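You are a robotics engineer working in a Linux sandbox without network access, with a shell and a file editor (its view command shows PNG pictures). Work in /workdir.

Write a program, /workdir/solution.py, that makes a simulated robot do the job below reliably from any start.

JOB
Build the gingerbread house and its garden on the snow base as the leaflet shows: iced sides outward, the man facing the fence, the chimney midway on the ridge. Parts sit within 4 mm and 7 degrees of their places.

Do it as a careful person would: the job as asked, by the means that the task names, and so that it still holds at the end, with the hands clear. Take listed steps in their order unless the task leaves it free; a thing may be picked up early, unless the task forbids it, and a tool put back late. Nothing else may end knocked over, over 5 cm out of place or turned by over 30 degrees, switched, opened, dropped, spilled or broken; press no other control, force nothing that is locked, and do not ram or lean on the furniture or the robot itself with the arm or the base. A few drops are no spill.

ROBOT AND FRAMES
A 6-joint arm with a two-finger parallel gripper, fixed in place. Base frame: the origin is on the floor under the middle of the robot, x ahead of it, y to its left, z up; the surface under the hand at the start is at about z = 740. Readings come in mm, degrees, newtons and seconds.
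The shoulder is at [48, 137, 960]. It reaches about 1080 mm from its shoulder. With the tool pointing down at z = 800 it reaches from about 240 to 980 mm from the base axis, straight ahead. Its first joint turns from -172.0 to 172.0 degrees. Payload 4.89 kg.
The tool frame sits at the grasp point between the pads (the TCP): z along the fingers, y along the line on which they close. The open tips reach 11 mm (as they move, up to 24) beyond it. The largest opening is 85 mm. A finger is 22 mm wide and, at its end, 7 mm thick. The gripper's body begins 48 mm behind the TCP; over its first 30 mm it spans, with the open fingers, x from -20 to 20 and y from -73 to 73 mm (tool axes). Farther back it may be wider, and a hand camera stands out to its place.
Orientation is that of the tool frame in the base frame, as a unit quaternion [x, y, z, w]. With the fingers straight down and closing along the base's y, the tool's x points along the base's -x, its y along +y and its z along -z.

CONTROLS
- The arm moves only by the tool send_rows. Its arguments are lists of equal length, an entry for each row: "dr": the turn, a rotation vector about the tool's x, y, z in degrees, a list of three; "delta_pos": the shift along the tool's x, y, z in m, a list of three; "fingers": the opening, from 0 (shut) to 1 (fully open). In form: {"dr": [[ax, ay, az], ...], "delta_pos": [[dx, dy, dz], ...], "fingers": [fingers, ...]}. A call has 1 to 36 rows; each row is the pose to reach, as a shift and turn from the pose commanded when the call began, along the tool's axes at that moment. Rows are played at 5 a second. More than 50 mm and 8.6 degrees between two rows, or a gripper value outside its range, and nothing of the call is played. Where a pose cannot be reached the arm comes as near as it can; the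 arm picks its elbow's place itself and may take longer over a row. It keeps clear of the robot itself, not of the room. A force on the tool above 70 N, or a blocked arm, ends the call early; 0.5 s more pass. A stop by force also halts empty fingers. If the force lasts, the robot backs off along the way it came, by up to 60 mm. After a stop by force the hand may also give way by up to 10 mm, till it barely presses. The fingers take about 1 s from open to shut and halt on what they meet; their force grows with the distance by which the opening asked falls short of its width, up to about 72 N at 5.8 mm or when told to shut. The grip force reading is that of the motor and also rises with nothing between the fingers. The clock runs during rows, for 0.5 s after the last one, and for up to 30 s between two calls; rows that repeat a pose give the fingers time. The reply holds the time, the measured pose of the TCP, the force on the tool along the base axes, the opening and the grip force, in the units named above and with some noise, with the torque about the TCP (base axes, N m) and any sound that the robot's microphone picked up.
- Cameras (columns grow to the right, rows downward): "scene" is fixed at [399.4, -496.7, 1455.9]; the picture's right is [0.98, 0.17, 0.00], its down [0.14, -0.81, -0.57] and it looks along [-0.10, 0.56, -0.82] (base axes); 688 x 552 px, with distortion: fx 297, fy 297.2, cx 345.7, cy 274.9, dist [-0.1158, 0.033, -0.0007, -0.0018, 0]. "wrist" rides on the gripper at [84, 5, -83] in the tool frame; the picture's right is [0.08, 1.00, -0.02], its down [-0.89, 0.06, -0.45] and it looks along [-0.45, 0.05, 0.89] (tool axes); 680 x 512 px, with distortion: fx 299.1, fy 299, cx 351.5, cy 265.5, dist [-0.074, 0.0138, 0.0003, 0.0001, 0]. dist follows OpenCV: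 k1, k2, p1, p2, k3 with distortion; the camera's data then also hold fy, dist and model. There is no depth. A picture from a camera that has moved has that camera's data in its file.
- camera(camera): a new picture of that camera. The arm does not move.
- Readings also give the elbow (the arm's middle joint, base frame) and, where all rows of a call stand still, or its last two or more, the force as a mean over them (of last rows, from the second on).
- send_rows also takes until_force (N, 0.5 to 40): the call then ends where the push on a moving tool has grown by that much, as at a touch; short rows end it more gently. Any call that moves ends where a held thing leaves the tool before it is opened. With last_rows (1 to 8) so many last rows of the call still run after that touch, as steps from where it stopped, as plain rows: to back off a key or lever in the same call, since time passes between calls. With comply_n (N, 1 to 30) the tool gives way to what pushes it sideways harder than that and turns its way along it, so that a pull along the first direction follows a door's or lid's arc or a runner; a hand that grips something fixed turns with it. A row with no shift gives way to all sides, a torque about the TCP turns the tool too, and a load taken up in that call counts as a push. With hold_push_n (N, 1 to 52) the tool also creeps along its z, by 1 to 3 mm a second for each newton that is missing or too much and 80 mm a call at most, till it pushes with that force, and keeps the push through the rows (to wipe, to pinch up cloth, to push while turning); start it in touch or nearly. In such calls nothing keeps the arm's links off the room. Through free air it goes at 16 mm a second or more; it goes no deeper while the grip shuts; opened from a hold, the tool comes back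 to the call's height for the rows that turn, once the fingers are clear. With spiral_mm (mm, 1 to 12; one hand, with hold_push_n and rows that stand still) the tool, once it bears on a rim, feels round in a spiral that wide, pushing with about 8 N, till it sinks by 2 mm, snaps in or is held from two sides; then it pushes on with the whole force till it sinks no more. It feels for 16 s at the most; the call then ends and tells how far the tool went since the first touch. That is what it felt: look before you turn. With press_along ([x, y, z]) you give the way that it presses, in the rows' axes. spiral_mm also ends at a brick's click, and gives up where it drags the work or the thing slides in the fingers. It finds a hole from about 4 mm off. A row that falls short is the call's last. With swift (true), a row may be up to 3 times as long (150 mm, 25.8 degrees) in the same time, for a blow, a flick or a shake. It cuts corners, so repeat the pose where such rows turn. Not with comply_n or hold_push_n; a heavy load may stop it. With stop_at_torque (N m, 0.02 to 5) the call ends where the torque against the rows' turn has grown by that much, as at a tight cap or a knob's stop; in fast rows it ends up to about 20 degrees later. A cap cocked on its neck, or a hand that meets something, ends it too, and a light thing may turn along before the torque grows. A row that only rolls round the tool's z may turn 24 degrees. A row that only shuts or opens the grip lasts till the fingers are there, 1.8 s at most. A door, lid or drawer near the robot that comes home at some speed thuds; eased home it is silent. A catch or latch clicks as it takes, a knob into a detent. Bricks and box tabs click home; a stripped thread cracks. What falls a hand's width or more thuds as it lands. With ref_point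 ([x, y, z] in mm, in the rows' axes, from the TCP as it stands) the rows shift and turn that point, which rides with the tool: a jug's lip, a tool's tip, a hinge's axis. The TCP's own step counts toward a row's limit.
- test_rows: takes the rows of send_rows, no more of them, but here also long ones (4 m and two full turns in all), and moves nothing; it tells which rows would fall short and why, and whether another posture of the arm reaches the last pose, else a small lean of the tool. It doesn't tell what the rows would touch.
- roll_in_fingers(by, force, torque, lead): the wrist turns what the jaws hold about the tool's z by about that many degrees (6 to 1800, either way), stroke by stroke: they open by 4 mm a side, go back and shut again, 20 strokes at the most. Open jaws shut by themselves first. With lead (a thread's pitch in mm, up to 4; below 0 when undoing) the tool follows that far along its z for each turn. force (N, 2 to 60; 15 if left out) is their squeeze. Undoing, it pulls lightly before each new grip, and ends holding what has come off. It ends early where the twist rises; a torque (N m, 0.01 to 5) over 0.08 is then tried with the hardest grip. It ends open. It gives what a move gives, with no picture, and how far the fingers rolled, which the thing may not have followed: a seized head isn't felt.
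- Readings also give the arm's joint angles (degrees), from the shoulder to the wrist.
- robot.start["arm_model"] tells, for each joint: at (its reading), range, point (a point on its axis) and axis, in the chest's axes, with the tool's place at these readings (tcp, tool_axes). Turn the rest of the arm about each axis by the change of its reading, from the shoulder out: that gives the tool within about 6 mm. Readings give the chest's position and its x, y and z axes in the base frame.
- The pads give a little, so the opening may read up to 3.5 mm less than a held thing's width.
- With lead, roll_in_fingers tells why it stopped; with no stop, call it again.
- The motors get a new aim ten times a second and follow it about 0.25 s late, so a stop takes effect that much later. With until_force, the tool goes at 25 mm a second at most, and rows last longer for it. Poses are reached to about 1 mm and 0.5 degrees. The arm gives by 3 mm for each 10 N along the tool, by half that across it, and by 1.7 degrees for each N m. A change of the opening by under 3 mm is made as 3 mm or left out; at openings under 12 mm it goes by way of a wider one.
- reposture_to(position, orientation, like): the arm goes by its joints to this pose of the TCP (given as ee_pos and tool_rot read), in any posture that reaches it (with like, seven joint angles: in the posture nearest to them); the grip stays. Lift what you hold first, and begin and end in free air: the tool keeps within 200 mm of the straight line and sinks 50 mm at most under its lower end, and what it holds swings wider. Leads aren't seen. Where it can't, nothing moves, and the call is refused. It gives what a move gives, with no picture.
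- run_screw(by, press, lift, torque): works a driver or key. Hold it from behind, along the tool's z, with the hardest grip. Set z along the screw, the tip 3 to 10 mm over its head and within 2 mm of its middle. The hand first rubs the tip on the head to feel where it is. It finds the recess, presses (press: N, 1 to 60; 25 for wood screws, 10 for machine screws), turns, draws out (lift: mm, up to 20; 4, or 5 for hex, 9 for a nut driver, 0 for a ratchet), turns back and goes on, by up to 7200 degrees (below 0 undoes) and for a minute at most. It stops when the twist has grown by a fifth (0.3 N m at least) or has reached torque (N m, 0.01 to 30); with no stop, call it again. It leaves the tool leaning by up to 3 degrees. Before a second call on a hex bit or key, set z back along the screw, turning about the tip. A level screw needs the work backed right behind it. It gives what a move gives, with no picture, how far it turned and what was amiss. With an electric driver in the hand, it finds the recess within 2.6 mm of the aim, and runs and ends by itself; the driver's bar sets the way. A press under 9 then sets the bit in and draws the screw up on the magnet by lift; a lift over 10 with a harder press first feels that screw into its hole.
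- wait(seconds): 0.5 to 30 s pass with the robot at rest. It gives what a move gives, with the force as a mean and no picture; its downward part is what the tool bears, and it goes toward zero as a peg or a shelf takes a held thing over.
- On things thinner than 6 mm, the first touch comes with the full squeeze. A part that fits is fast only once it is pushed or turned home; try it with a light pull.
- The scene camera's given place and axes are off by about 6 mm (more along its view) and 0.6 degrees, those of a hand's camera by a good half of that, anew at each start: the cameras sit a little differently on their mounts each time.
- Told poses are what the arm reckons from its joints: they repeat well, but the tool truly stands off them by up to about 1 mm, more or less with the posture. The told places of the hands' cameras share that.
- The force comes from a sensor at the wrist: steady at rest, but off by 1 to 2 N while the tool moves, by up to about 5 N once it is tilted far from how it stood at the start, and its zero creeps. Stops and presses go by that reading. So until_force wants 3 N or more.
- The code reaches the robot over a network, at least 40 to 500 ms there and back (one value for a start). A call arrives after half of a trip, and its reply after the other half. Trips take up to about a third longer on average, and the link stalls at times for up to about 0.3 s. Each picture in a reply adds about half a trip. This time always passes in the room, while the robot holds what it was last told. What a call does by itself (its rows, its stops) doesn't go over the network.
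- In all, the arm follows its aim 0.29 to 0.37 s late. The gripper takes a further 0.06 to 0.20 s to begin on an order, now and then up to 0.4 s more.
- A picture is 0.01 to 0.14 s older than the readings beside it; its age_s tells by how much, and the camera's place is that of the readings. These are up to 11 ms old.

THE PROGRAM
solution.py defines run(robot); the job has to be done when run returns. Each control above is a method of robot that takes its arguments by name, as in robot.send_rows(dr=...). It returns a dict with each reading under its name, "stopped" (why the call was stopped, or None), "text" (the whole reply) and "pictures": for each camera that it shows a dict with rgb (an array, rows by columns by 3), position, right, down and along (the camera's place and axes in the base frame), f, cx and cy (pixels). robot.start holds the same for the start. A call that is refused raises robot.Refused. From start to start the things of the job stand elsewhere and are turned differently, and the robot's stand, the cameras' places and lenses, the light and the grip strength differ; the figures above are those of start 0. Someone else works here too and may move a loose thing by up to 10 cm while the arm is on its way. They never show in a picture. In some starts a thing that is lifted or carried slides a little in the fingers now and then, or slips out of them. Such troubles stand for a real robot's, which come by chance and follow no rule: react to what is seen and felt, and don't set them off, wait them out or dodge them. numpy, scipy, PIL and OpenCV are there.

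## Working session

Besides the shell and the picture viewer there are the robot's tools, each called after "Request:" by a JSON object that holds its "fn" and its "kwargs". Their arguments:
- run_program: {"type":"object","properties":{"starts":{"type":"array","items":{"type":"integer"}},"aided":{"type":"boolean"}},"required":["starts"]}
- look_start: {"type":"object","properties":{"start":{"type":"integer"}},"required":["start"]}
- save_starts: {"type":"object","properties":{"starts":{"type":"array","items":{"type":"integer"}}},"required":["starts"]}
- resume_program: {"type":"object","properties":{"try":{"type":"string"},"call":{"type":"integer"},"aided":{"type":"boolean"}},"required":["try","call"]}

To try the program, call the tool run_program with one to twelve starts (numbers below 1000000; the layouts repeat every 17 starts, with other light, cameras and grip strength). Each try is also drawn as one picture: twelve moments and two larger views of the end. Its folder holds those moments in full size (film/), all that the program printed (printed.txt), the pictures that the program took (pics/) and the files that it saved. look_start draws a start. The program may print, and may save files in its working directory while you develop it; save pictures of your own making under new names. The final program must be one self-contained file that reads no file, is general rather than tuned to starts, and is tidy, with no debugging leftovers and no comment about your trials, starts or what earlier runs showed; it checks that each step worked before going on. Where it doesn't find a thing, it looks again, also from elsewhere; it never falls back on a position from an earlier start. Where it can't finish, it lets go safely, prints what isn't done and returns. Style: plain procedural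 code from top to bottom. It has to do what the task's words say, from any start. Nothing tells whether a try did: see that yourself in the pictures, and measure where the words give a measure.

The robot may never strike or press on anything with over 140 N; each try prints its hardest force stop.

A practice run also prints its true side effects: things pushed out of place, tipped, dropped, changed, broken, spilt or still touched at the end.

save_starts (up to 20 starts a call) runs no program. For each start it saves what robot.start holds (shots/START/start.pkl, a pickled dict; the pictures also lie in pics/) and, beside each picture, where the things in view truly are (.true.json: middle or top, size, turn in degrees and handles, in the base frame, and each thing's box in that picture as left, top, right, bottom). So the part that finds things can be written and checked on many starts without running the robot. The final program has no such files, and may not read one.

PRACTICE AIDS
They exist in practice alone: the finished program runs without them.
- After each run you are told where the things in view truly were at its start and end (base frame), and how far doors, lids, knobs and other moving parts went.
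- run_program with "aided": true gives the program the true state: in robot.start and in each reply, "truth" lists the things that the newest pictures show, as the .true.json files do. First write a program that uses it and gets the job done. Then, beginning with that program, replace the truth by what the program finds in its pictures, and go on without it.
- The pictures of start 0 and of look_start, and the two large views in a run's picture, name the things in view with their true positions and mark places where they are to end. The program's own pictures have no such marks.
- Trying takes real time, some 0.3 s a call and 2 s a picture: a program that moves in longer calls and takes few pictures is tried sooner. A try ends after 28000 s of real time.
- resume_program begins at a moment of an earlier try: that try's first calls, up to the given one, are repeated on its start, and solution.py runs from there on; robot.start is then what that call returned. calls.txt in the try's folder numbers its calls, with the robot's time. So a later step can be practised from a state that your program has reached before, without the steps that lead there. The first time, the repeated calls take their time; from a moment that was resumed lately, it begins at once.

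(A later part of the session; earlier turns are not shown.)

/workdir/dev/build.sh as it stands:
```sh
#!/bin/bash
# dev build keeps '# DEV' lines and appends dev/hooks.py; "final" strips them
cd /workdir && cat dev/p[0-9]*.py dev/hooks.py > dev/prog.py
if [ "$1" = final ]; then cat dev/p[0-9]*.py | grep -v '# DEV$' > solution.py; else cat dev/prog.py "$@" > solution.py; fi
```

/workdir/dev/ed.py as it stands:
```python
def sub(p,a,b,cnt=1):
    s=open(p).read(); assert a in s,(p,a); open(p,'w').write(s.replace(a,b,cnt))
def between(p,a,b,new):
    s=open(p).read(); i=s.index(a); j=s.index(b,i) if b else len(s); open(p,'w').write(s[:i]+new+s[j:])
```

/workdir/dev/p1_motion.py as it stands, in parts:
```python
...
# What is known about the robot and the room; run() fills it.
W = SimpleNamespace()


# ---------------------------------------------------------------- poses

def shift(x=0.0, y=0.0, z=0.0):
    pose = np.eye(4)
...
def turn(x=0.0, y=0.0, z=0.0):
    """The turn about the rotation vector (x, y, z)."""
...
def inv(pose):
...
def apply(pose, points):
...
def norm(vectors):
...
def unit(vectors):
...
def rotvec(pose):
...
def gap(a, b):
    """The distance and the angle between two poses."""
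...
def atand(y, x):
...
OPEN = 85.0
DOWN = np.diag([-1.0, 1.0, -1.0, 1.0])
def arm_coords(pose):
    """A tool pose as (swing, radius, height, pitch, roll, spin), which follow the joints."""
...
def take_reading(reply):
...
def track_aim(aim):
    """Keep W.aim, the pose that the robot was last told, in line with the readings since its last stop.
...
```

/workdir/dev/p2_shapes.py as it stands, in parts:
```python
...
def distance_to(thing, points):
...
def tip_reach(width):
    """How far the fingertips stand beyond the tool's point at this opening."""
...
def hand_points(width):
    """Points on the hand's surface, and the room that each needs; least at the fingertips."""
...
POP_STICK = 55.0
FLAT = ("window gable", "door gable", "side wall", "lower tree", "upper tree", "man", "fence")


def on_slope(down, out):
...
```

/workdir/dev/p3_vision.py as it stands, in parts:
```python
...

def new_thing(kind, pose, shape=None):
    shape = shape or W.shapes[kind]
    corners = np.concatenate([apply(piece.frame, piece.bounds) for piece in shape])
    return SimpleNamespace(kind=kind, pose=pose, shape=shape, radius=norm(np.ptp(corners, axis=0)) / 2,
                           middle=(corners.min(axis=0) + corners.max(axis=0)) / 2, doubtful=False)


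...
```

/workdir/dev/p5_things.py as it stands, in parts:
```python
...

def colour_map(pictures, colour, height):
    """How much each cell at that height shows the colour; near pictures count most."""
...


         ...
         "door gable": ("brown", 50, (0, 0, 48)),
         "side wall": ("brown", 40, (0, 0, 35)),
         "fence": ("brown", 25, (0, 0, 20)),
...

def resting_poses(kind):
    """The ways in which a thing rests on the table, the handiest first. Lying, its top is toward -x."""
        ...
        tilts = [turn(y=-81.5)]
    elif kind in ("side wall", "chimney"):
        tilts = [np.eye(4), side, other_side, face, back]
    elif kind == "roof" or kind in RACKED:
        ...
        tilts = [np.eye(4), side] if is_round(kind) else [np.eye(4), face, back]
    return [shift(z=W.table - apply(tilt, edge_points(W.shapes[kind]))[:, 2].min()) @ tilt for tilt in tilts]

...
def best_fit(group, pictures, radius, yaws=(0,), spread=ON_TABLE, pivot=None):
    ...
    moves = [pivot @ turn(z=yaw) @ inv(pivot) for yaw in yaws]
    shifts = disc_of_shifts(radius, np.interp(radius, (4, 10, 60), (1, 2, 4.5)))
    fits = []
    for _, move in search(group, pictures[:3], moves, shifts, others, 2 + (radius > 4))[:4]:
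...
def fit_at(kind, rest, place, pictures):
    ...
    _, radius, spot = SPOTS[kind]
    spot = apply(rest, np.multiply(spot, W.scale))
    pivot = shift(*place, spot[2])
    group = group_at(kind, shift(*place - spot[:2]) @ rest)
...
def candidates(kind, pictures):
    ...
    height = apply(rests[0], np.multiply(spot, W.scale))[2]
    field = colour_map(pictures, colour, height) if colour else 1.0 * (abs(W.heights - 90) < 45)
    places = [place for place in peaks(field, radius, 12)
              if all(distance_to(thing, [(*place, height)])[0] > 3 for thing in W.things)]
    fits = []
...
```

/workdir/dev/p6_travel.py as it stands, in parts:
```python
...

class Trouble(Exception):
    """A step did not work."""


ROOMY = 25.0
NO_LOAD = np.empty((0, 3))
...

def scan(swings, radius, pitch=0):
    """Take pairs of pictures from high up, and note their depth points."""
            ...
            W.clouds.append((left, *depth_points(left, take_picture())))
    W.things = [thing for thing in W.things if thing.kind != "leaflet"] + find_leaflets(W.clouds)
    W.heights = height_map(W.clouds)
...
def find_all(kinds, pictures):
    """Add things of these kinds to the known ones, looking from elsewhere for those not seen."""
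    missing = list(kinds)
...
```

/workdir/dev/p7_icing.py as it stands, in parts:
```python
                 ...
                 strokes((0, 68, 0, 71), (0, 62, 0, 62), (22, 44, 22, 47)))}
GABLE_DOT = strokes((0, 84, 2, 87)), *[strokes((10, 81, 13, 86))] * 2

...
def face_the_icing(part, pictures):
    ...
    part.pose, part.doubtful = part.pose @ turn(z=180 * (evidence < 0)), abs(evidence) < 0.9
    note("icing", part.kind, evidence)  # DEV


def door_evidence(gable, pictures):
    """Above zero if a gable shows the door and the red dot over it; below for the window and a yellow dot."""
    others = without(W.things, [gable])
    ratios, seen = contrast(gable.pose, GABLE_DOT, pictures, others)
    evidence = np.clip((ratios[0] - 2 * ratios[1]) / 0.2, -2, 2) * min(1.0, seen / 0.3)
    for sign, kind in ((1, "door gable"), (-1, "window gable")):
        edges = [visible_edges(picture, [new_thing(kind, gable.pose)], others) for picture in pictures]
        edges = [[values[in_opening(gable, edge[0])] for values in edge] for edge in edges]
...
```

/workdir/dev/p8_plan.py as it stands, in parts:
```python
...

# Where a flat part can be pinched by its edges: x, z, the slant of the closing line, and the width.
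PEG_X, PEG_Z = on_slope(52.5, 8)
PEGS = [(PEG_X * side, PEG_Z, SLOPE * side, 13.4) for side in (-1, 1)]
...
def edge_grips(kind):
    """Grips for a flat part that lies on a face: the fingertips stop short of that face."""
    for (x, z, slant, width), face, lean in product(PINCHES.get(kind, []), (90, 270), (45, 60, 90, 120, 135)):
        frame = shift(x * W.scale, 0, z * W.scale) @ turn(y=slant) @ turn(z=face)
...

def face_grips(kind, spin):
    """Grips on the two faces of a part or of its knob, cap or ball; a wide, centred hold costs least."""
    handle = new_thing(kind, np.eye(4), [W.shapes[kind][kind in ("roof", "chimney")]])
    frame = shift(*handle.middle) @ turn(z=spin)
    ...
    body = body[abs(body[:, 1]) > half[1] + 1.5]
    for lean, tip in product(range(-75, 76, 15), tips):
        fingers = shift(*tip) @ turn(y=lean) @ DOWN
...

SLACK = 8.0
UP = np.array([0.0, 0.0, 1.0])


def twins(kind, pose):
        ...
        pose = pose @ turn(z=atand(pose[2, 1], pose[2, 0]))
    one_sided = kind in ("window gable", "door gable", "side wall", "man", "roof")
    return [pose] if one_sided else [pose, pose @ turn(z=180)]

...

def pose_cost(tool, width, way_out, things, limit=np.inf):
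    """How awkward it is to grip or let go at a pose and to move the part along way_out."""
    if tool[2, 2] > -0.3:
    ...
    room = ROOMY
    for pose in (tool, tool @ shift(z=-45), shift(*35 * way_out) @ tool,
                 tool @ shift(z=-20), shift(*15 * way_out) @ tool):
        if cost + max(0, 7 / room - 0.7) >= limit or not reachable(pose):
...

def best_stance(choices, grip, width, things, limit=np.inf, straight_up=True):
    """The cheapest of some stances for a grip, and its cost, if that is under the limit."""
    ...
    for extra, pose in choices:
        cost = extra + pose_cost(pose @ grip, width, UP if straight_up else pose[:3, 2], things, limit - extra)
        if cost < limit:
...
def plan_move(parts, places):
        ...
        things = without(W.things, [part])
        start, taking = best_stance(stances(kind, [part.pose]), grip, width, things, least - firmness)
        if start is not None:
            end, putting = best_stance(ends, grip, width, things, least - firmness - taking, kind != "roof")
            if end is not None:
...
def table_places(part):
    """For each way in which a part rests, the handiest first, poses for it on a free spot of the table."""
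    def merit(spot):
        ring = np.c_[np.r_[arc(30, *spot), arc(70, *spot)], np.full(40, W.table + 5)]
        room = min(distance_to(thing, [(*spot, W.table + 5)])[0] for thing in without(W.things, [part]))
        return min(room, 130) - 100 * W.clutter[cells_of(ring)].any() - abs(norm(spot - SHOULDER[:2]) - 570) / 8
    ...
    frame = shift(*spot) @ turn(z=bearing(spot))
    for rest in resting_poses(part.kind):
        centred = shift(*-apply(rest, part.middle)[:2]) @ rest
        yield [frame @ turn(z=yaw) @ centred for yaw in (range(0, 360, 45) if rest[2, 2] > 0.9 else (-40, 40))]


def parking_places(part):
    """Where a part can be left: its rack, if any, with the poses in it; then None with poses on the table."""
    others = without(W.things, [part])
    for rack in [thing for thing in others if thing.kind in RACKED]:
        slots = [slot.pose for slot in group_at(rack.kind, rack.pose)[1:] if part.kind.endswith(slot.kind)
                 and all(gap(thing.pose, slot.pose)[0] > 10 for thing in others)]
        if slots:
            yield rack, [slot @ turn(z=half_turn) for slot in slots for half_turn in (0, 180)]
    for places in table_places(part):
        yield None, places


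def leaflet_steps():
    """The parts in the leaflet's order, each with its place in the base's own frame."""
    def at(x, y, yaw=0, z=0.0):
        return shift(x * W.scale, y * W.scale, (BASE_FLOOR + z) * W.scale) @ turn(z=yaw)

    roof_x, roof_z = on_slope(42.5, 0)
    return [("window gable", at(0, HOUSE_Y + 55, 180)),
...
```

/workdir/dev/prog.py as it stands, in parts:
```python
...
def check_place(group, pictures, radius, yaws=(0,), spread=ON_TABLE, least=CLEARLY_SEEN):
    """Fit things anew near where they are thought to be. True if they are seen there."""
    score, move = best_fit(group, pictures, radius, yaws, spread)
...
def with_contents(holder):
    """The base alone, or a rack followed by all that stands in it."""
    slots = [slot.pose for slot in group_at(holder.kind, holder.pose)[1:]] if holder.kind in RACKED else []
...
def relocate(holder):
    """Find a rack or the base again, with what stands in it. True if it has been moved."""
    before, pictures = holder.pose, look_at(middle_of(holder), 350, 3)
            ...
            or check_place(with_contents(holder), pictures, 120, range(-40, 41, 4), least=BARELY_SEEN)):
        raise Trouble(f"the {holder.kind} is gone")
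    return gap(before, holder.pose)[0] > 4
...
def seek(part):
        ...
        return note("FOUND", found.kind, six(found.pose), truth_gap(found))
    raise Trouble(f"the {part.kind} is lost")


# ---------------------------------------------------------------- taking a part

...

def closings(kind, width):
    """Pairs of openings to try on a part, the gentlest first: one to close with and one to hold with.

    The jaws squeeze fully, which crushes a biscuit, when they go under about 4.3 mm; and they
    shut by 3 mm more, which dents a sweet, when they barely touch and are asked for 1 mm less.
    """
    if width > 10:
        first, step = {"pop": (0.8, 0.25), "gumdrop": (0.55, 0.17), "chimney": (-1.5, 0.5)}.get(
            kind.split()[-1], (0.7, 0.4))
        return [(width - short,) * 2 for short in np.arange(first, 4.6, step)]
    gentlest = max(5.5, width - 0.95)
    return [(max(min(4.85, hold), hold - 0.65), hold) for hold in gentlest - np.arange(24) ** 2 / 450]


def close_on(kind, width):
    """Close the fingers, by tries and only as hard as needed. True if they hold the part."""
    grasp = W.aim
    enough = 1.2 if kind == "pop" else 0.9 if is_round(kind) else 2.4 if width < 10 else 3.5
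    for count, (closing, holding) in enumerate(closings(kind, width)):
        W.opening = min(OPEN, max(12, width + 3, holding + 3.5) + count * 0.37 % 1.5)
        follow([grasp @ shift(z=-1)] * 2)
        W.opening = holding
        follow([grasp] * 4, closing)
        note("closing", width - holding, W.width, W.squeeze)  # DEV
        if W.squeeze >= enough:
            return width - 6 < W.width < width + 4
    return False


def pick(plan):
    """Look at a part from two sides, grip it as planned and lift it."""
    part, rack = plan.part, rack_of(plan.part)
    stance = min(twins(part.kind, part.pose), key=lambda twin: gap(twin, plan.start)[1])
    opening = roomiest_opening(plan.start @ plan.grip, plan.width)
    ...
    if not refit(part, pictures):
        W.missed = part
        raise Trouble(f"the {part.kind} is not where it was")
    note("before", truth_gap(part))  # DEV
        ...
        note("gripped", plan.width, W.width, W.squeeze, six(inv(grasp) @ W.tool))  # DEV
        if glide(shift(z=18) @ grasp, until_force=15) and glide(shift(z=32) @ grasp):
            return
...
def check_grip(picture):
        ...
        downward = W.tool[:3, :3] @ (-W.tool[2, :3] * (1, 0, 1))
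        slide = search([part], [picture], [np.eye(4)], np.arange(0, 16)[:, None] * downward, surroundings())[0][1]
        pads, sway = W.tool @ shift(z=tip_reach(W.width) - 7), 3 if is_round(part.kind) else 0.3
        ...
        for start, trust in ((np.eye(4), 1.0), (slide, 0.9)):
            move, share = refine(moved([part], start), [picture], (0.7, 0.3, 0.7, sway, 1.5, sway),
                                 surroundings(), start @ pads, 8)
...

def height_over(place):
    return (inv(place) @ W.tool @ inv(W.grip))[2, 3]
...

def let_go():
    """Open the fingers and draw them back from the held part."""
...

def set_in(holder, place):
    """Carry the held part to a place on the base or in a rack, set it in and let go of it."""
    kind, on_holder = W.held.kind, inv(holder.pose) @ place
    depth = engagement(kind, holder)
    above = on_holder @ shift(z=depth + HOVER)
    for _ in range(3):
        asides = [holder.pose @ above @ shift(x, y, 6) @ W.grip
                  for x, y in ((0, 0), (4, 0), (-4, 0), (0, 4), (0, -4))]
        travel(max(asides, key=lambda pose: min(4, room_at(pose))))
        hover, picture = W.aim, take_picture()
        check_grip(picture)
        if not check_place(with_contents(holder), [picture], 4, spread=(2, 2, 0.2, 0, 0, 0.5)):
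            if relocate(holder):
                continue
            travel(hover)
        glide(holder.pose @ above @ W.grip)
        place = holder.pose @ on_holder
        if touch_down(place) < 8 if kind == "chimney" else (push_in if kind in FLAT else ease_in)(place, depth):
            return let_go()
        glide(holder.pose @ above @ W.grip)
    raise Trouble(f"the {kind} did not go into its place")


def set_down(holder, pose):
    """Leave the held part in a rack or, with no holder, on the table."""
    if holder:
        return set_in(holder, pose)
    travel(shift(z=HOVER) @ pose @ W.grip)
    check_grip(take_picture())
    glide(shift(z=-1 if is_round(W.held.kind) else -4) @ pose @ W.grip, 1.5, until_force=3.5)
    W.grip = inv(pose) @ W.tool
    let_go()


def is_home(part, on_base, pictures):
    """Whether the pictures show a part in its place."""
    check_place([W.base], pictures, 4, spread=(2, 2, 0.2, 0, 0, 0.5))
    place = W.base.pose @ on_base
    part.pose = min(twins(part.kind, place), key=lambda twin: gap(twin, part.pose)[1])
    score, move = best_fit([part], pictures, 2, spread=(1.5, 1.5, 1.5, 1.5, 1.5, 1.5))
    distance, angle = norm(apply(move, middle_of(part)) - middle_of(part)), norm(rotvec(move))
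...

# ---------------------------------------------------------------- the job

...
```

View /workdir/tmp/a.png

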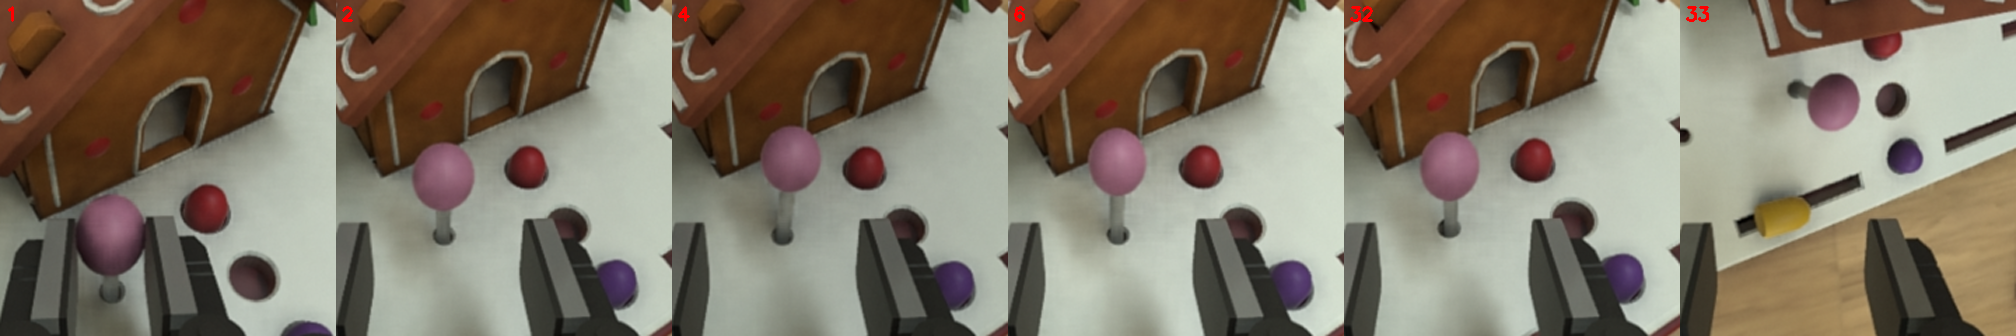

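```bash
cd /workdir
mkdir -p tmp/bak2; cp dev/p*.py tmp/bak2; cd dev; python - <<'E'
from ed import *
# motion
sub('p6_travel.py','''class Trouble(Exception):
    """A step did not work."""


''','')
sub('p1_motion.py','''W = SimpleNamespace()
''','''W = SimpleNamespace()


class Trouble(Exception):
    """A step did not work."""
''')
sub('p2_shapes.py','''"upper tree", "man", "fence")
''','''"upper tree", "man", "fence")
ICED_ON_ONE_SIDE = ("window gable", "door gable", "side wall", "man")
''')
sub('p3_vision.py','''def new_thing(kind, pose, shape=None):
''','''def new_thing(kind, pose, shape=None):
    """A thing at a pose. It is doubtful till it has been seen which way round its icing lies."""
''')
sub('p3_vision.py','doubtful=False','doubtful=kind in ICED_ON_ONE_SIDE')
# floors
sub('p5_things.py','''def colour_map(''','''def holders():
    return [thing for thing in W.things if thing is W.base or thing.kind in RACKED]


def floor_height(spots):
    """How high the top of the base or of a rack lies over the table at these spots."""
    heights = np.zeros(spots.shape[:-1])
    for holder in holders():
        corner = holder.shape[0].bounds[1]
        heights += corner[2] * (abs((spots - holder.pose[:2, 3]) @ holder.pose[:2, :2]) < corner[:2]).all(axis=-1)
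    return heights


def colour_map(''')
sub('p5_things.py','''    elif kind in ("side wall", "chimney"):
        tilts = [np.eye(4), side, other_side, face, back]''','''    elif kind in ("side wall", "chimney"):
        tilts = [np.eye(4), side, other_side, turn(y=180), face, back]''')
sub('p5_things.py','''(1, 2, 4.5)))
''','''(1, 2, 4.5)), pivot[:3, :2].T)
''')
sub('p5_things.py','''    spot = apply(rest, np.multiply(spot, W.scale))
    pivot''','''    rest = shift(z=floor_height(place)) @ rest
    spot = apply(rest, np.multiply(spot, W.scale))
    pivot''')
sub('p5_things.py','''colour_map(pictures, colour, height) if''','''colour_map(pictures, colour, height + floor_height(GRID)) if''')
sub('p5_things.py','''[(*place, height)]''','''[(*place, height + floor_height(place))]''')
# travel
between('p6_travel.py','def scan(','    W.things = [thing for thing in W.things if thing.kind != "leaflet"]','''def clouds_from(views, baseline):
    """Take a pair of pictures from each view. Returns each left picture with its depth points and their colours."""
    clouds = []
    for view in views:
        for left in pictures_from([view]):
            travel(shift(*baseline * left.told[:3, 0]) @ W.aim)
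            clouds.append((left, *depth_points(left, take_picture())))
    return clouds


def scan(swings, radius):
    """Look down from along an arc, and map what stands there."""
    W.clouds += clouds_from([(swing, radius, W.table + 330, 0, 0, 0) for swing in swings], 40)
''')
sub('p6_travel.py','''looking from elsewhere for those not seen."""''','''looking from elsewhere if need be. True if all are found."""''')
open('p6_travel.py','a').write('    return not missing\n')
# plan
between('p8_plan.py','PEG_X, PEG_Z','           "side wall"','''PEGS = [(on_slope(52.5, 8)[0] * side, on_slope(52.5, 8)[1], SLOPE * side, 13.4) for side in (-1, 1)]
PINCHES = {"window gable": [(-33, 55, 0, 44), (33, 55, 0, 44), *PEGS],
           "door gable": [(-33.75, 32, 0, 42.5), (33.75, 32, 0, 42.5), *PEGS],
''')
between('p8_plan.py','''    for (x, z, slant, width), face, lean''','''

def face_grips''','''    part = new_thing(kind, np.eye(4))
    for (x, z, slant, width), face, lean in product(PINCHES.get(kind, []), (90, 270), (30, 45, 60, 90, 120, 135)):
        frame = shift(x * W.scale, 0, z * W.scale) @ turn(y=slant) @ turn(z=face)
        corner = shift(part.shape[0].bounds[0, 2] + 1.5) @ turn(y=lean)
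        tips, width = frame @ corner @ shift(11 * np.sign(90 - lean)) @ DOWN, width * W.scale
        hand = apply(tips @ shift(z=-tip_reach(width)), hand_points(round(min(OPEN, width + SLACK)))[0])
        if distance_to(part, hand).min() > 1.5:
            yield 8 + norm(frame[:3, 3] - part.middle) / width + 2 * (lean == 30), tips, width
''')
sub('p8_plan.py','range(-75, 76, 15), tips','[*range(-90, 91, 15), *range(120, 241, 30)], tips')
sub('p8_plan.py','''SLACK = 8.0
UP = np.array([0.0, 0.0, 1.0])
''','''def way_out(kind, pose):
    """The direction in which a part comes out of its place."""
    return pose[:3, 2] if kind == "roof" else np.array([0.0, 0.0, 1.0])
''')
sub('p8_plan.py','''# Where a flat part can be pinched''','''# How much wider than a part the fingers open at the least.
SLACK = 8.0

# Where a flat part can be pinched''')
sub('p8_plan.py','''    one_sided = kind in ("window gable", "door gable", "side wall", "man", "roof")
    return [pose] if one_sided else''','''    return [pose] if kind in (*ICED_ON_ONE_SIDE, "roof") else''')
sub('p8_plan.py','def pose_cost(tool, width, way_out, things','def pose_cost(tool, width, way, things')
sub('p8_plan.py','along way_out."""','that way."""')
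sub('p8_plan.py','35 * way_out','35 * way'); sub('p8_plan.py','15 * way_out','15 * way')
sub('p8_plan.py','def best_stance(choices, grip, width, things, limit=np.inf, straight_up=True):','def best_stance(kind, choices, grip, width, things, limit=np.inf):')
sub('p8_plan.py','UP if straight_up else pose[:3, 2]','way_out(kind, pose)')
sub('p8_plan.py','best_stance(stances(kind, [part.pose]),','best_stance(kind, stances(kind, [part.pose]),')
sub('p8_plan.py','best_stance(ends, grip, width, things, least - firmness - taking, kind != "roof")','best_stance(kind, ends, grip, width, things, least - firmness - taking)')
between('p8_plan.py','''    for rest in resting_poses(part.kind):''','''

def leaflet_steps''','''    for rest in resting_poses(part.kind):
        centred = shift(*-apply(rest, part.middle)[:2]) @ rest
        if rest[2, 2] > -0.9:
            yield [frame @ turn(z=yaw) @ centred for yaw in (range(0, 360, 45) if rest[2, 2] > 0.9 else (-40, 40))]
    if part.kind in FLAT:
        yield [frame @ on_table(part.kind, turn(z=yaw) @ turn(x=-45) @ turn(y=roll) @ shift(*-part.middle))
               for yaw, roll in product((0, 90, 180, 270), range(0, 360, 45))]


def parking_places(part):
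    """Where a part can be left: its rack, if any, with poses in it; then None with poses on the table."""
    others = without(W.things, [part])
    ways = [[np.eye(4)]]
    if part.kind == "side wall":
        ways.append([shift(z=47 * W.scale) @ turn(y=angle) @ shift(*-part.middle) for angle in (-90, 90)])
    for rack, poses in product(without(holders(), [W.base]), ways):
        slots = [slot.pose for slot in group_at(rack.kind, rack.pose)[1:] if part.kind.endswith(slot.kind)
                 and all(distance_to(thing, [middle_of(slot)])[0] > 12 for thing in without(others, [rack]))]
        if slots:
            yield rack, [slot @ turn(z=yaw) @ pose for slot, yaw, pose in product(slots, (0, 180), poses)]
    for places in table_places(part):
        yield None, places
''')
sub('p8_plan.py','''poses for it on a free spot of the table."""''','''poses for it on a free spot of the table.

    Last come slanting poses, from which a flat part sinks onto its bare face.
    """''')
sub('p5_things.py','''    return [shift(z=W.table - apply(tilt, edge_points(W.shapes[kind]))[:, 2].min()) @ tilt for tilt in tilts]''','''    return [on_table(kind, tilt) for tilt in tilts]''')
sub('p5_things.py','''def resting_poses(''','''def on_table(kind, tilt):
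    return shift(z=W.table - apply(tilt, edge_points(W.shapes[kind]))[:, 2].min()) @ tilt


def resting_poses(''')
# icing
sub('p7_icing.py','''GABLE_DOT =''','''WINDOW_TOPS = strokes((14, 50, 29, 50)), *[strokes((14, 20, 29, 20))] * 2
GABLE_DOT =''')
sub('p7_icing.py','''    note("icing", part.kind, evidence)  # DEV
''','''    note("icing", part.kind, evidence)  # DEV


def face_upward(wall, pictures):
    """Turn a side wall's model so that its iced windows lie toward the top; its outline doesn't tell."""
    ratios, seen = contrast(wall.pose, WINDOW_TOPS, pictures, without(W.things, [wall]))
    wall.pose = wall.pose @ nudged(shift(*wall.middle), (0, 0, 0, 0, 180 * (ratios[1] < 0), 0))
    wall.doubtful = wall.doubtful or seen < 0.1 or abs(ratios[1]) < 0.1
    note("upward", ratios[1], seen)  # DEV
''')
E
cat > p9_job.py <<'E'


# ---------------------------------------------------------------- finding things again

CLEARLY_SEEN, BARELY_SEEN = 0.25, 0.16


def carry(things, move):
    for thing in things:
        thing.pose = move @ thing.pose


def check_place(group, pictures, radius, yaws=(0,), spread=ON_TABLE, least=CLEARLY_SEEN):
    """Fit things anew near where they are thought to be. True if they are seen there."""
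    score, move = best_fit(group, pictures, radius, yaws, spread)
    note("check", group[0].kind, score, six(inv(group[0].pose) @ move @ group[0].pose))  # DEV
    if score > least:
        carry([W.base, *W.built.values()] if group[0] is W.base else group, move)
    return score > least


def with_contents(holder):
    """The base alone, or a rack followed by all that stands in it."""
    slots = [slot.pose for slot in group_at(holder.kind, holder.pose)[1:]]
    return [holder] + [thing for thing in surroundings() if thing.pose[2, 2] > 0.99
                       and any(norm(thing.pose[:3, 3] - slot[:3, 3]) < 6 for slot in slots)]


def rack_of(part):
    return next((rack for rack in holders() if any(thing is part for thing in with_contents(rack))), None)


def relocate(holder):
    """Find a rack or the base again, with what stands in it. True if it has been moved."""
    before, pictures = holder.pose, look_at(middle_of(holder), 350, 3)
    if not (check_place(with_contents(holder), pictures, 4, least=0.35)
            or check_place(with_contents(holder), pictures, 120, range(-40, 41, 4), least=BARELY_SEEN)):
        raise Trouble(f"the {holder.kind} is gone")
    return gap(before, holder.pose)[0] > 4


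def refit(part, pictures):
    """Fit a part anew near its pose, resting level if that fits about as well. True if it is seen."""
    if part.pose[2, 2] > 0.9995:
        return check_place([part], pictures, *((4, [0], ON_TABLE, BARELY_SEEN) if rack_of(part) else (12,)))
    score, move = best_fit([part], pictures, 12, spread=ANYHOW)
    fits = [(0.9 * score, move @ part.pose)]
    spot = apply(fits[0][1], np.multiply(SPOTS[part.kind][2], W.scale))
    W.things = without(W.things, [part])
    for rest in likely_poses(part.kind) if is_round(part.kind) else ():
        score, group = fit_at(part.kind, rest, spot[:2], pictures)
        fits.append((score, group[0].pose))
    W.things.append(part)
    score, pose = max(fits, key=lambda fit: fit[0])
    note("check", part.kind, score, six(inv(part.pose) @ pose), [fit[0] for fit in fits])  # DEV
    if score > 0.2:
        part.pose = pose
    return score > 0.2


def give_up_on(part):
    """Note that a part is no longer where it was thought to be."""
    W.things = without(W.things, [part])
    W.astray.append(part)


def strange_faces(clouds, part):
    """Frames on flat patches of depth points that have a part's colour and lie on nothing known."""
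    def frame_on(patch):
        frame = shift(*patch[:, :3].mean(axis=0))
        across, _, normal = np.linalg.svd(patch[:, :3] - frame[:3, 3], full_matrices=False)[2]
        normal = normal * np.sign(normal @ (patch[:, 3:].mean(axis=0) - frame[:3, 3]))
        frame[:3, :3] = np.c_[across, np.cross(normal, across), normal]
        return frame

    def on_face(frame, thickness):
        local = apply(inv(frame), rows[:, :3])
        return (abs(local[:, 2]) < thickness) & (norm(local) < part.radius)

    rows = []
    for picture, points, colours in clouds:
        points = apply(camera_of(picture), points[likeness(colours, part.shape[0].colour) > 0.2])
        near = (abs(points[:, 2] - W.table - 94) < 90) & (norm((points - middle_of(part))[:, :2]) < 250)
        points = points[near & (W.clutter[cells_of(points)] == 0)]
        for thing in W.things:
            points = points[distance_to(thing, points) > 3.5]
        rows.append(np.c_[points, np.tile(camera_of(picture)[:3, 3], (len(points), 1))])
    rows = np.random.default_rng(0).permutation(np.concatenate(rows))[:8000]
    for _ in range(4):
        patches = [rows[norm(rows[:, :3] - seed) < 20] for seed in rows[:200, :3]]
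        frames = [frame_on(patch) for patch in patches if len(patch) > 30]
        frame = max(frames, key=lambda frame: on_face(frame, 1.5).sum(), default=None)
        if frame is None or on_face(frame, 1.5).sum() < 20:
            return
        for _ in range(3):
            frame = frame_on(rows[on_face(frame, 2.5)])
        rows = rows[~on_face(frame, 4)]
        yield frame


def fit_on(face, kind, pictures):
    """The best fit of a biscuit whose upper face lies in a frame's xy plane: its score and its group."""
    slab = W.shapes[kind][0]
    part = new_thing(kind, face @ shift(*-slab.bounds.mean(axis=0)[:2], -slab.bounds[1, 2]) @ slab.unframe)
    facing = sorted(pictures, key=lambda picture: -unit(camera_of(picture)[:3, 3] - face[:3, 3]) @ face[:3, 2])
    score, move = best_fit([part], facing, 0.6 * part.radius, range(0, 360, 5), ANYHOW, face)
    return score, moved([part], move)


def has_room(part):
    """Whether a part could be at its pose without cutting into the table or into known things."""
    core = apply(part.pose, 0.6 * edge_points(part.shape) + 0.4 * part.middle)
    return core[:, 2].min() > W.table - 1 and all((distance_to(thing, core) < 0).mean() < 0.15 for thing in W.things)


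def places_astray(part, clouds):
    """Fits of a part that has fallen or been moved, the best first."""
    pictures = [cloud[0] for cloud in clouds]
    for holder in holders():
        check_place(with_contents(holder), pictures, 12, least=0.35)
    fits = candidates(part.kind, pictures)
    for pose, spread in ((W.origin, ON_TABLE), (part.pose, ANYHOW)):
        score, move = best_fit([new_thing(part.kind, pose)], pictures, 4, spread=spread)
        fits.append((1.1 * score, [new_thing(part.kind, move @ pose)]))
    if part.kind in (*FLAT, "roof"):
        fits += [fit_on(face, part.kind, pictures) for face in strange_faces(clouds, part)]
    note("fits", [fit[0] * (1 if has_room(fit[1][0]) else -1) for fit in fits])  # DEV
    return sorted((fit for fit in fits if has_room(fit[1][0])), key=lambda fit: -fit[0])


def seek(part):
    """Look for a part that has gone astray, first round its last place and then all over the table."""
    spot = np.r_[middle_of(part)[:2], W.table + 20]
    leans = ((0, 0, 0), (-15, -20, 60), (25, -15, 150), (25, 20, -100), (-20, 10, -20))
    clouds = clouds_from([view_of(spot, 320, *lean) for lean in leans], 55)
    note("SEEK", part.kind, six(part.pose), six(W.origin))  # DEV
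    for score, (found,) in places_astray(part, clouds)[:3]:
        if score > BARELY_SEEN:
            W.things.append(found)
            if check_place([found], look_at(middle_of(found), 200 + found.radius, 4), 4, spread=ANYHOW):
                note("FOUND", found.kind, score, six(found.pose), truth_gap(found))  # DEV
                return
            W.things.pop()
    if not find_all([part.kind], [cloud[0] for cloud in clouds]):
        raise Trouble(f"the {part.kind} is lost")
    note("FOUND far", part.kind, six(W.things[-1].pose), truth_gap(W.things[-1]))  # DEV


E
python - <<'E'
from ed import *
old=open('../tmp/bak2/p9_job.py').read()
s=old[old.index('# ---------------------------------------------------------------- taking a part'):old.index('# ---------------------------------------------------------------- the job')]
open('p9_job.py','a').write(s)
P='p9_job.py'
between(P,'def closings(','def pick(','''def closings(kind, width):
    """Tries at gripping a part, the gentlest first: the openings to close and to hold with, and the force that will do.

    The jaws squeeze fully, which crushes a biscuit, when they go under about 4.3 mm; and they
    shut by 3 mm more, which dents a sweet, when they barely touch and are asked for 1 mm less.
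    """
    if width < 10:
        holds = max(5.5, width - 0.95) - np.arange(24) ** 2 / 450
        return [(max(min(4.85, hold), hold - 0.65), hold, 2.4) for hold in holds]
    first, last, step, forces = {"pop": (0.8, 3.3, 0.16, (1.1, 0.65, 0.45)),
                                 "gumdrop": (0.55, 2.7, 0.15, (0.9, 0.9, 0.5)),
                                 "roof": (0.7, 4.6, 0.4, (3.5, 3.5, 3.5)),
                                 "chimney": (-1.5, 4.6, 0.4, (3.5, 3.5, 3.0))}.get(
        kind.split()[-1], (-0.6, 4.6, 0.2, (3.0, 3.0, 2.6)))
    return [(width - short, width - short, np.interp(count, (0, 2, 6), forces))
            for count, short in enumerate(np.arange(first, last, step))]


def close_on(kind, width):
    """Close the fingers, by tries and only as hard as needed. True if they hold the part."""
    grasp = W.aim
    for count, (closing, holding, enough) in enumerate(closings(kind, width)):
        W.opening = min(OPEN, max(12, width + 3, holding + 3.5) + count * 0.37 % 1.5)
        follow([grasp @ shift(z=-1)] * 2)
        W.opening = holding
        follow([grasp] * 4, closing)
        note("closing", width - holding, W.width, W.squeeze)  # DEV
        if W.squeeze >= enough:
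            return width - 6 < W.width < width + 4
    return False


''')
sub(P,'        W.missed = part\n','        give_up_on(part)\n')
sub(P,'''        if glide(shift(z=18) @ grasp, until_force=15) and glide(shift(z=32) @ grasp):''','''        way = way_out(part.kind, part.pose)
        if glide(shift(*18 * way) @ grasp, until_force=15) and glide(shift(*32 * way) @ grasp):''')
between(P,'''        slide = search([part]''','''            move, share = refine(moved''','''        pads, sway = W.tool @ shift(z=tip_reach(W.width) - 7), 0.3 if part.kind in ("roof", "chimney") else 3
        turns = [nudged(pads, (0, 0, 0, 0, angle, 0)) for angle in (range(-45, 46, 3) if part.kind in FLAT else [0])]
        slide = search([part], [picture], turns, np.arange(0, 16)[:, None] * downward, surroundings())[0][1]
        fits = []
        for start, trust in ((np.eye(4), 1.0), (slide, 0.9)):
''')
between(P,'def height_over(','def let_go(','''def over(place, height):
    """The tool's pose that holds the part so far short of a place."""
    return shift(*height * way_out(W.held.kind, place)) @ place @ W.grip


def height_over(place):
    return (W.tool @ inv(W.grip) - place)[:3, 3] @ way_out(W.held.kind, place)


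def touch_down(place, force=4.0):
    """Lower the held part toward a place till it meets something. Returns how far short it is."""
    glide(over(place, -1 if is_round(W.held.kind) else -4), 1.5, until_force=force)
    if not still_held():
        raise Trouble(f"the {W.held.kind} slipped out")
    note("left", six(inv(place) @ W.tool @ inv(W.grip)), W.force)  # DEV
    return height_over(place)


def feel_slide(place, depth):
    """Stand a biscuit beside its slot, which levels it and tells how far it has slid in the fingers."""
    rim = shift(z=depth) @ place
    beside = max((rim @ shift(y=side) for side in (-6, 6)), key=lambda pose: room_at(over(pose, 10)))
    way = [over(pose, height_over(place) + 5) for pose in (rim, beside)]
    follow([way[0], way[0], way[1]])
    slide = touch_down(beside) + 1
    note("SLID", slide)  # DEV
    follow([way[1], way[1], way[0]])
    W.grip = inv(place) @ over(place, slide)


def push_in(place, depth):
    """Lower a biscuit into its slot by touch, feeling round for it if need be. True if it went in."""
    allowed = 21 * W.scale if depth > 30 else 3.0
    force = float(np.clip(2 * W.squeeze, 5, 9))
    if touch_down(place, force) > allowed and depth < 30:
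        feel_slide(place, depth)
        touch_down(place, force)
    if height_over(place) > allowed:
        follow([W.aim] * 5, hold_push_n=force, spiral_mm=4, press_along=(-W.aim[2, :3]).tolist())
        note("SPIRAL", height_over(place))  # DEV
    return height_over(place) <= allowed and still_held()


def ease_past(place, depth, limit):
    """Lower a part past the rim by millimetres, as long as it bears less than the limit. True if it passed."""
    free = None
    for height in np.arange(depth + 4, depth - 4.5, -1):
        glide(over(place, height))
        take_reading(W.robot.wait(seconds=0.5))
        free = W.force if free is None else free
        note("ease", height, W.force - free)  # DEV
        if (W.force - free) @ place[:3, 2] > limit:
            glide(over(place, depth + 4))
            note("PROBE missed")  # DEV
            return False
    return True


def ease_in(place, depth):
    """Set in a sweet or a roof, which a stop by force would push askew. True if it went in.

    Spots round the place are tried in turn, first across the closing line, as the grip is least sure that way.
    """
    across = turn(z=atand(W.grip[1, 1], W.grip[0, 1]) - 90)
    limit = np.clip(1.5 * W.squeeze, 0.9, 1.5) if is_round(W.held.kind) else 2.5
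    if not glide(over(place, depth + 4), 2, until_force=3.5):
        return False
    for probe in PROBES:
        spot = place @ shift(*apply(across, (*probe, 0)))
        if ease_past(spot, depth, limit):
            return touch_down(spot, 3.5) < 5 + 3 * is_round(W.held.kind)
    return False


''')
between(P,'def set_in(',None,'''def set_in(holder, place):
    """Carry the held part to a place on the base or in a rack, set it in and let go of it."""
    kind, on_holder = W.held.kind, inv(holder.pose) @ place
    depth = engagement(kind, holder)
    for _ in range(3):
        asides = [over(holder.pose @ on_holder @ shift(x, y), depth + HOVER + 6)
                  for x, y in ((0, 0), (4, 0), (-4, 0), (0, 4), (0, -4))]
        travel(max(asides, key=lambda pose: min(4, room_at(pose))))
        hover, picture = W.aim, take_picture()
        check_grip(picture)
        if not check_place(with_contents(holder), [picture], 4, spread=(2, 2, 0.2, 0, 0, 0.5)):
            if relocate(holder):
                continue
            travel(hover)
        place = holder.pose @ on_holder
        glide(over(place, depth + HOVER))
        if touch_down(place) < 8 if kind == "chimney" else (push_in if kind in FLAT else ease_in)(place, depth):
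            return let_go()
        glide(over(place, depth + HOVER))
    raise Trouble(f"the {kind} did not go into its place")


def set_down(holder, pose):
    """Leave the held part in a rack or, with no holder, on the table."""
    if holder:
        return set_in(holder, pose)
    part = W.held
    travel(over(pose, HOVER))
    check_grip(take_picture())
    glide(over(pose, HOVER))
    touch_down(pose, 3.5)
    W.grip = inv(pose) @ W.tool
    let_go()
    if part.kind in FLAT and 0.3 < abs(pose[2, 1]) < 0.9:
        give_up_on(part)


def is_home(part, on_base, pictures):
    """Whether the pictures show a part in its place."""
    place = min(twins(part.kind, W.base.pose @ on_base), key=lambda twin: gap(twin, part.pose)[1])
    believed, part.pose = part.pose, place
    score, move = best_fit([part], pictures, 2 + 5 * (part.kind == "pop"), spread=(1.5, 1.5, 1.5, 1.5, 1.5, 1.5))
    distance, angle = norm(apply(move, middle_of(part)) - middle_of(part)), norm(rotvec(move))
    note("placed", part.kind, score, distance, angle, truth_gap(part))  # DEV
    home = score > BARELY_SEEN and distance < (8 if part.kind == "pop" else 3.5) and angle < 6
    part.pose = place if home else believed
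    return home


def inspect(steps, pictures):
    """Check the parts of these steps in their places, with a closer look in doubt. Those amiss count as astray."""
    check_place([W.base], pictures, 4, spread=(2, 2, 0.2, 0, 0, 0.5))
    for step in steps:
        part, on_base = W.built[step], W.steps[step][1]
        if not is_home(part, on_base, pictures):
            closer = look_at(middle_of(part), 220, 4)
            check_place([W.base], closer, 12)
            if not is_home(part, on_base, closer):
                note("TROUBLE not seen home")  # DEV
                give_up_on(W.built.pop(step))


# ---------------------------------------------------------------- the job

def park(part):
    """Move a part to where it can be gripped better. False if it can't be gripped."""
    for holder, places in parking_places(part):
        plan = None if holder and rack_of(part) else plan_move([part], places)
        if plan:
            note("== PARK", part.kind, holder and holder.kind, plan.cost, plan.width, plan.end[2, :3], arm_coords(plan.start @ plan.grip)[3:], arm_coords(plan.end @ plan.grip)[3:])  # DEV
            pick(plan)
            set_down(holder, plan.end)
            return True
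    return False


def clear_the_way():
    """Move aside a loose part that the steps before its own would box in. True if there is none."""
    for index, (kind, _) in enumerate(W.steps):
        earlier = [new_thing(other, W.base.pose @ place) for other, place in W.steps[:index]]
        for part in W.things:
            if part.kind == kind and distance_to(W.base, [middle_of(part)])[0] < 90 and not rack_of(part):
                things, choices = without(W.things, [part]) + earlier, stances(kind, [part.pose])
                if all(best_stance(kind, choices, grip, width, things, 10 - firmness)[0] is None
                       for firmness, grip, width in grips_for(kind, W.scale)) and park(part):
                    return False
    return True


def spare_parts(kind):
    """The parts of a kind that are still to be built in, with their icing looked at if in doubt."""
    spares = [thing for thing in without(W.things, W.built.values()) if thing.kind == kind]
    for part in spares:
        if part.doubtful:
            pictures = view_faces(part.pose, middle_of(part), 200)
            check_place([part], pictures, 4, spread=ON_TABLE if rack_of(part) else ANYHOW)
            face_the_icing(part, pictures)
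            if kind == "side wall":
                face_upward(part, pictures)
    return spares


def do_step(step):
    """Bring a part to its place, or to where it can be gripped or seen better. True once it is in."""
    kind, on_base = W.steps[step]
    spares = spare_parts(kind)
    if not spares and not find_all([kind], []):
        raise Trouble(f"no {kind} is to be seen")
    for part in spares:
        if gap(part.pose, W.base.pose @ on_base)[0] < 3.5 and not part.doubtful and any(
                gap(twin, W.base.pose @ on_base)[1] < 6 + 4 * is_round(kind) for twin in twins(kind, part.pose)):
            W.built[step] = part
            return True
    known = [part for part in spares if not part.doubtful or abs(part.pose[2, 1]) < 0.15]
    plan = known and plan_move(known, [W.base.pose @ on_base @ shift(z=last_slide(kind))])
    if not plan:
        if spares and not any(map(park, spares)):
            raise Trouble(f"there is no way to grip the {kind}")
        return False
    note("==", kind, plan.cost, apply(plan.grip, [0, 0, 24.5]) / W.scale, arm_coords(plan.start @ plan.grip)[3:], arm_coords(plan.end @ plan.grip)[3:], plan.width)  # DEV
    as_held = inv(W.base.pose) @ plan.end @ shift(z=-last_slide(kind))
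    pick(plan)
    set_in(W.base, W.base.pose @ as_held)
    W.built[step] = plan.part
    inspect([step], [take_picture(), *pictures_from([second_view(W.aim, plan.part)], W.opening)])
    return step in W.built


def free_the_hand():
    """After a trouble, put down what is still held, or note that it has slipped out."""
    part = W.held
    if part and still_held():
        for holder, places in parking_places(part):
            pose, _ = best_stance(part.kind, stances(part.kind, places), W.grip, W.held_width, surroundings())
            if pose is not None:
                return set_down(holder, pose)
        raise Trouble(f"there is no place to leave the {part.kind}")
    if part:
        part.pose, W.held = W.tool @ inv(W.grip), None
        give_up_on(part)


def persist(work, *details):
    """Work at something till it is done, through troubles. False if it does not come off."""
    for _ in range(8):
        try:
            free_the_hand()
            while W.astray:
                seek(W.astray[0])
                del W.astray[0]
            if work(*details):
                return True
        except (Trouble, W.robot.Refused) as trouble:
            print(f"Trying again, as {trouble}.")
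            note("TROUBLE", trouble)  # DEV
    return False


def survey():
    """Find the base, the racks and the loose parts, and see which way round the icing lies."""
    find_all(["wall rack", "figure rack", "roof", "roof", "chimney", "pop", "pop",
              "red gumdrop", "yellow gumdrop", "purple gumdrop"], find_base())
    W.spots = [thing.pose[:2, 3] for thing in W.things if thing.kind != "leaflet"]
    W.origin, W.steps = W.base.pose, leaflet_steps()
    note("found", W.scale, six(W.base.pose), six(W.mount_error), len(W.spots))  # DEV
    for rack in without(holders(), [W.base]):
        study_rack(rack)
    return len(holders()) == 3


def final_look():
    inspect(list(W.built), look_at(apply(W.base.pose, (0, 0, 40)), 300, 4))
    return True


def build():
    """Take the leaflet's steps in their order, and mend what the look at the end finds amiss."""
    for _ in range(3):
        for step in range(len(W.steps)):
            if step not in W.built and not persist(do_step, step):
                return
        if persist(final_look) and not W.astray:
            return


def withdraw():
    """Let go of what is still held, on whatever lies below it, and lift the hand clear."""
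    try:
        free_the_hand()
    except Trouble:
        if W.held:
            glide(shift(z=W.table - W.aim[2, 3]) @ W.aim, 4, until_force=4)
            let_go()
    pictures_from([(*arm_coords(W.aim)[:2], W.table + 330, 0, 0, 0)])


def run(robot):
    W.robot, W.opening, W.held, W.astray, W.built = robot, OPEN, None, [], {}
    W.table, W.scale, W.mount_error, W.white = 740.0, 1.0, np.eye(4), np.array([215.0, 208.0, 195.0])
    W.things, W.clouds, W.track, W.clutter, W.steps = [], [], [], np.zeros(GRID.shape[:2]), leaflet_steps()
    take_reading(robot.start)
    track_aim(W.tool)
    W.mount = inv(W.tool) @ take_picture().told
    if persist(survey):
        persist(clear_the_way)
        build()
    try:
        withdraw()
    except (Trouble, robot.Refused) as trouble:
        print(f"The hand is not clear, as {trouble}.")
    undone = [kind for step, (kind, _) in enumerate(W.steps) if step not in W.built]
    print("Not in place: " + ", ".join(undone) if undone else "The house and its garden are built.")
    note("end")  # DEV
''')
E
cat t13.py
```

```text
from data import *
import time,prog
def show(tag,p,t0):
    t=p.part; th=without(W.things,[t]); a,b=p.start@p.grip,p.end@p.grip
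    print(f'{tag:14s} cost {p.firmness:.1f}/{p.cost:.1f} tip',np.round(apply(p.grip,[0,0,tip_reach(p.width)])/W.scale),'w %.0f'%p.width,'lean',round(atand(norm(p.grip[:2,2]),-p.grip[2,2])),np.round(arm_coords(a)[3:]),np.round(arm_coords(b)[3:]),'room %.1f %.1f'%(clearance(a,p.width+8,th),clearance(b,p.width+8,th)),round(time.time()-t0,1))
# dry run of the whole job with an ideal robot
def dry():
    def follow(poses,f=None,**o):
        if sys._getframe(2).f_code.co_name in ('touch_down','set_down'): poses=poses[:-3] or poses[:1]
        for q in poses:
            c=arm_coords(q); st=norm(forearm_end(c))
            if st>816 or abs(c[5])>174: print('   UNREACH',round(st),c[3:].round(),sys._getframe(2).f_code.co_name); break
        W.aim=W.tool=poses[-1]; W.width=W.opening; W.squeeze=5; return True
    pm=prog.plan_move
    def plan_move(parts,places):
        t0=time.time(); p=pm(parts,places)
        if not p: print(parts[0].kind,'no plan',round(time.time()-t0))
        else:
            W.last_w=p.width
            if p.cost>LIM or len(places)>1: show(parts[0].kind+('' if len(places)==1 else ' PARK'),p,t0)
        return p
    prog.follow=follow; prog.plan_move=plan_move; prog.take_picture=lambda:None; prog.check_place=lambda *a,**k:True; prog.check_grip=lambda p:None; prog.refit=prog.is_home=lambda *a:True; prog.take_reading=lambda r:0; W.robot=SimpleNamespace(wait=lambda **k:0); W.clouds=[]
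    S=load_try('018_start215'); W.picture=pic(S,30)
LIM=float(sys.argv[2]) if len(sys.argv)>2 else 0
if __name__=='__main__':
  dry()
  for n in eval(sys.argv[1]):
    if isinstance(n,str): S=load_try(n); load_state(S,states(S,'==')[0])
    else: world(n)
    W.built={}; print('==',n); t00=time.time(); W.spots=[t.pose[:2,3] for t in W.things if t.kind!='leaflet']
    W.aim=W.tool=arm_pose([0,500,1050,0,0,0]); W.opening=W.width=85; W.missed=None; W.last_w=0; W.force=np.zeros(3)
    persist(clear_the_way,leaflet_steps())
    for i,(kind,pl) in enumerate(leaflet_steps()):
        if not persist(move_one,i,kind,pl): print('FAILED',kind); W.held=None
    print('total',round(time.time()-t00))
```

```bash
cd /workdir/dev; python - <<'E'
from ed import *
between('t13.py','    W.aim=W.tool=arm_pose',None,'''    W.aim=W.tool=arm_pose([0,500,1050,0,0,0]); W.opening=W.width=85; W.astray=[]; W.last_w=0; W.force=np.zeros(3); W.steps=leaflet_steps(); W.robot.Refused=KeyboardInterrupt
    for t in W.things: t.doubtful=False
    persist(clear_the_way); rng=np.random.default_rng(hash(str(n))%999)
    for i,(kind,pl) in enumerate(W.steps):
        if len(sys.argv)>3 and kind not in('roof','pop'):
            t=[t for t in without(W.things,W.built.values()) if t.kind==kind]; p=t[0]; hid=t[1:]; r=likely_poses(kind); r=r[rng.integers(len(r))]; W.things=without(W.things,[p]); o=p.pose[:2,3]
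            for k in range(999):
                p.pose=shift(*o+(W.base.pose[:2,3]-o)*rng.uniform()+rng.normal(0,40+k/5,2))@turn(z=rng.uniform(0,360))@r; p.pose=shift(z=floor_height(apply(p.pose,edge_points(p.shape))[:,:2]).max())@p.pose
                e=apply(p.pose,edge_points(p.shape))
                if min(distance_to(x,e).min() for x in W.things)>-.5 and not W.clutter[cells_of(e)].any(): break
            W.things.append(p); print('-',kind,np.round(middle_of(p)),np.round(p.pose[2,:3]))
            for h in hid: h.kind='x'
        else: hid=[]
        if not persist(do_step,i): print('FAILED',kind); W.held=None; p.pose=W.base.pose@pl; W.built[i]=p
        for h in hid: h.kind=kind
    print('total',round(time.time()-t00))
''')
sub('t13.py',"if not p: print(parts[0].kind,'no plan',round(time.time()-t0))","if not p: print('  no%d'%round(time.time()-t0),end='')")
sub('t13.py',"tip',np.round(apply(p.grip,[0,0,tip_reach(p.width)])/W.scale),","',np.round(p.end[2]),")
sub('t13.py',"np.round(arm_coords(a)[3:]),np.round(arm_coords(b)[3:]),","")
sub('t13.py',"LIM=float","def persist(f,*a):\n    for _ in range(5):\n        try:\n            if f(*a): return True\n        except Trouble as e: print(e); return False\nLIM=float")
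E
./build.sh; export OMP_NUM_THREADS=1; (python t13.py "['027_start216']" 9 1 > ../tmp/o1 2>&1 &  python t13.py "['027_start224']" 9 1 > ../tmp/o2 2>&1; wait); cat ../tmp/o1 | tr -s ' ' | cut -c1-150; grep -c . ../tmp/o2; grep -B2 FAILED ../tmp/o2 | tr -s ' '| cut -c1-150
```

```text
== 027_start216
- window gable [919. 330. 748.] [-0. 1. 0.]
window gable cost 8.8/14.1 [ 0. 0. 1. 737.] w 42 lean 60 room 16.1 2.4 0.6
- side wall [770. 225. 751.] [-0. 1. 0.]
 no1 no0side wall PARK cost 8.0/11.2 [ -1. 0. -0. 779.] w 67 lean 90 room 3.3 21.8 0.2
 no4 no4side wall PARK cost 5.3/5.5 [ -1. -0. 0. 779.] w 7 lean 75 room 11.9 11.9 0.1
 no5side wall PARK cost 4.5/6.6 [ -0. 0. 1. 734.] w 7 lean 30 room 7.5 11.6 0.5
- side wall [820. 330. 748.] [ 0. -1. 0.]
 no0 no0side wall PARK cost 8.0/10.0 [ -1. -0. 0. 779.] w 67 lean 90 room 7.7 21.8 0.1
- door gable [850. 559. 735.] [ 0. -1. 0.]
door gable cost 12.1/18.8 [ 0. 0. 1. 737.] w 13 lean 57 room 1.7 11.0 0.6
- chimney [724. 238. 764.] [-1. -0. 0.]
- lower tree [795. 127. 750.] [ 0. -1. 0.]
 no1 no0 no0 no0 no0 no0there is no way to grip the lower tree
FAILED lower tree
- lower tree [815. 16. 750.] [ 0. -1. 0.]
 no0 no0 no0lower tree PARK cost 8.1/12.7 [ -0. 1. 0. 734.] w 43 lean 120 room 2.7 2.7 0.2
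 no0lower tree PARK cost 8.1/12.0 [ 0. -0. 1. 734.] w 43 lean 45 room 2.5 11.7 0.2
- upper tree [ 751. -222. 748.] [-0. 1. 0.]
 no1 no0upper tree PARK cost 8.3/13.2 [ 0. 0. 1. 731.] w 43 lean 60 room 3.3 3.0 0.2
- upper tree [713. -41. 748.] [-0. 1. 0.]
 no0 no0 no0 no0 no0 no0there is no way to grip the upper tree
FAILED upper tree
- purple gumdrop [718. 100. 759.] [0. 0. 1.]
- yellow gumdrop [732. 90. 755.] [1. 0. 0.]
 no2 no2 no2there is no way to grip the yellow gumdrop
FAILED yellow gumdrop
- red gumdrop [712. 104. 759.] [0. 0. 1.]
- man [ 773. -180. 748.] [ 0. -1. 0.]
man cost 8.2/11.7 [ 0. 0. 1. 737.] w 46 lean 45 room 2.8 18.5 0.4
- fence [753. 35. 751.] [-0. 1. 0.]
 no0 no0 no0 no0 no0 no0there is no way to grip the fence
FAILED fence
- fence [877. -9. 751.] [ 0. -1. 0.]
fence cost 8.1/11.2 [ 0. 0. 1. 737.] w 61 lean 45 room 15.8 3.5 0.2
total 90
32
- fence [694. 268. 760.] [ 0. -1. 0.]
 no1 no0 no0 no0 no0 no0there is no way to grip the fence
FAILED fence
```

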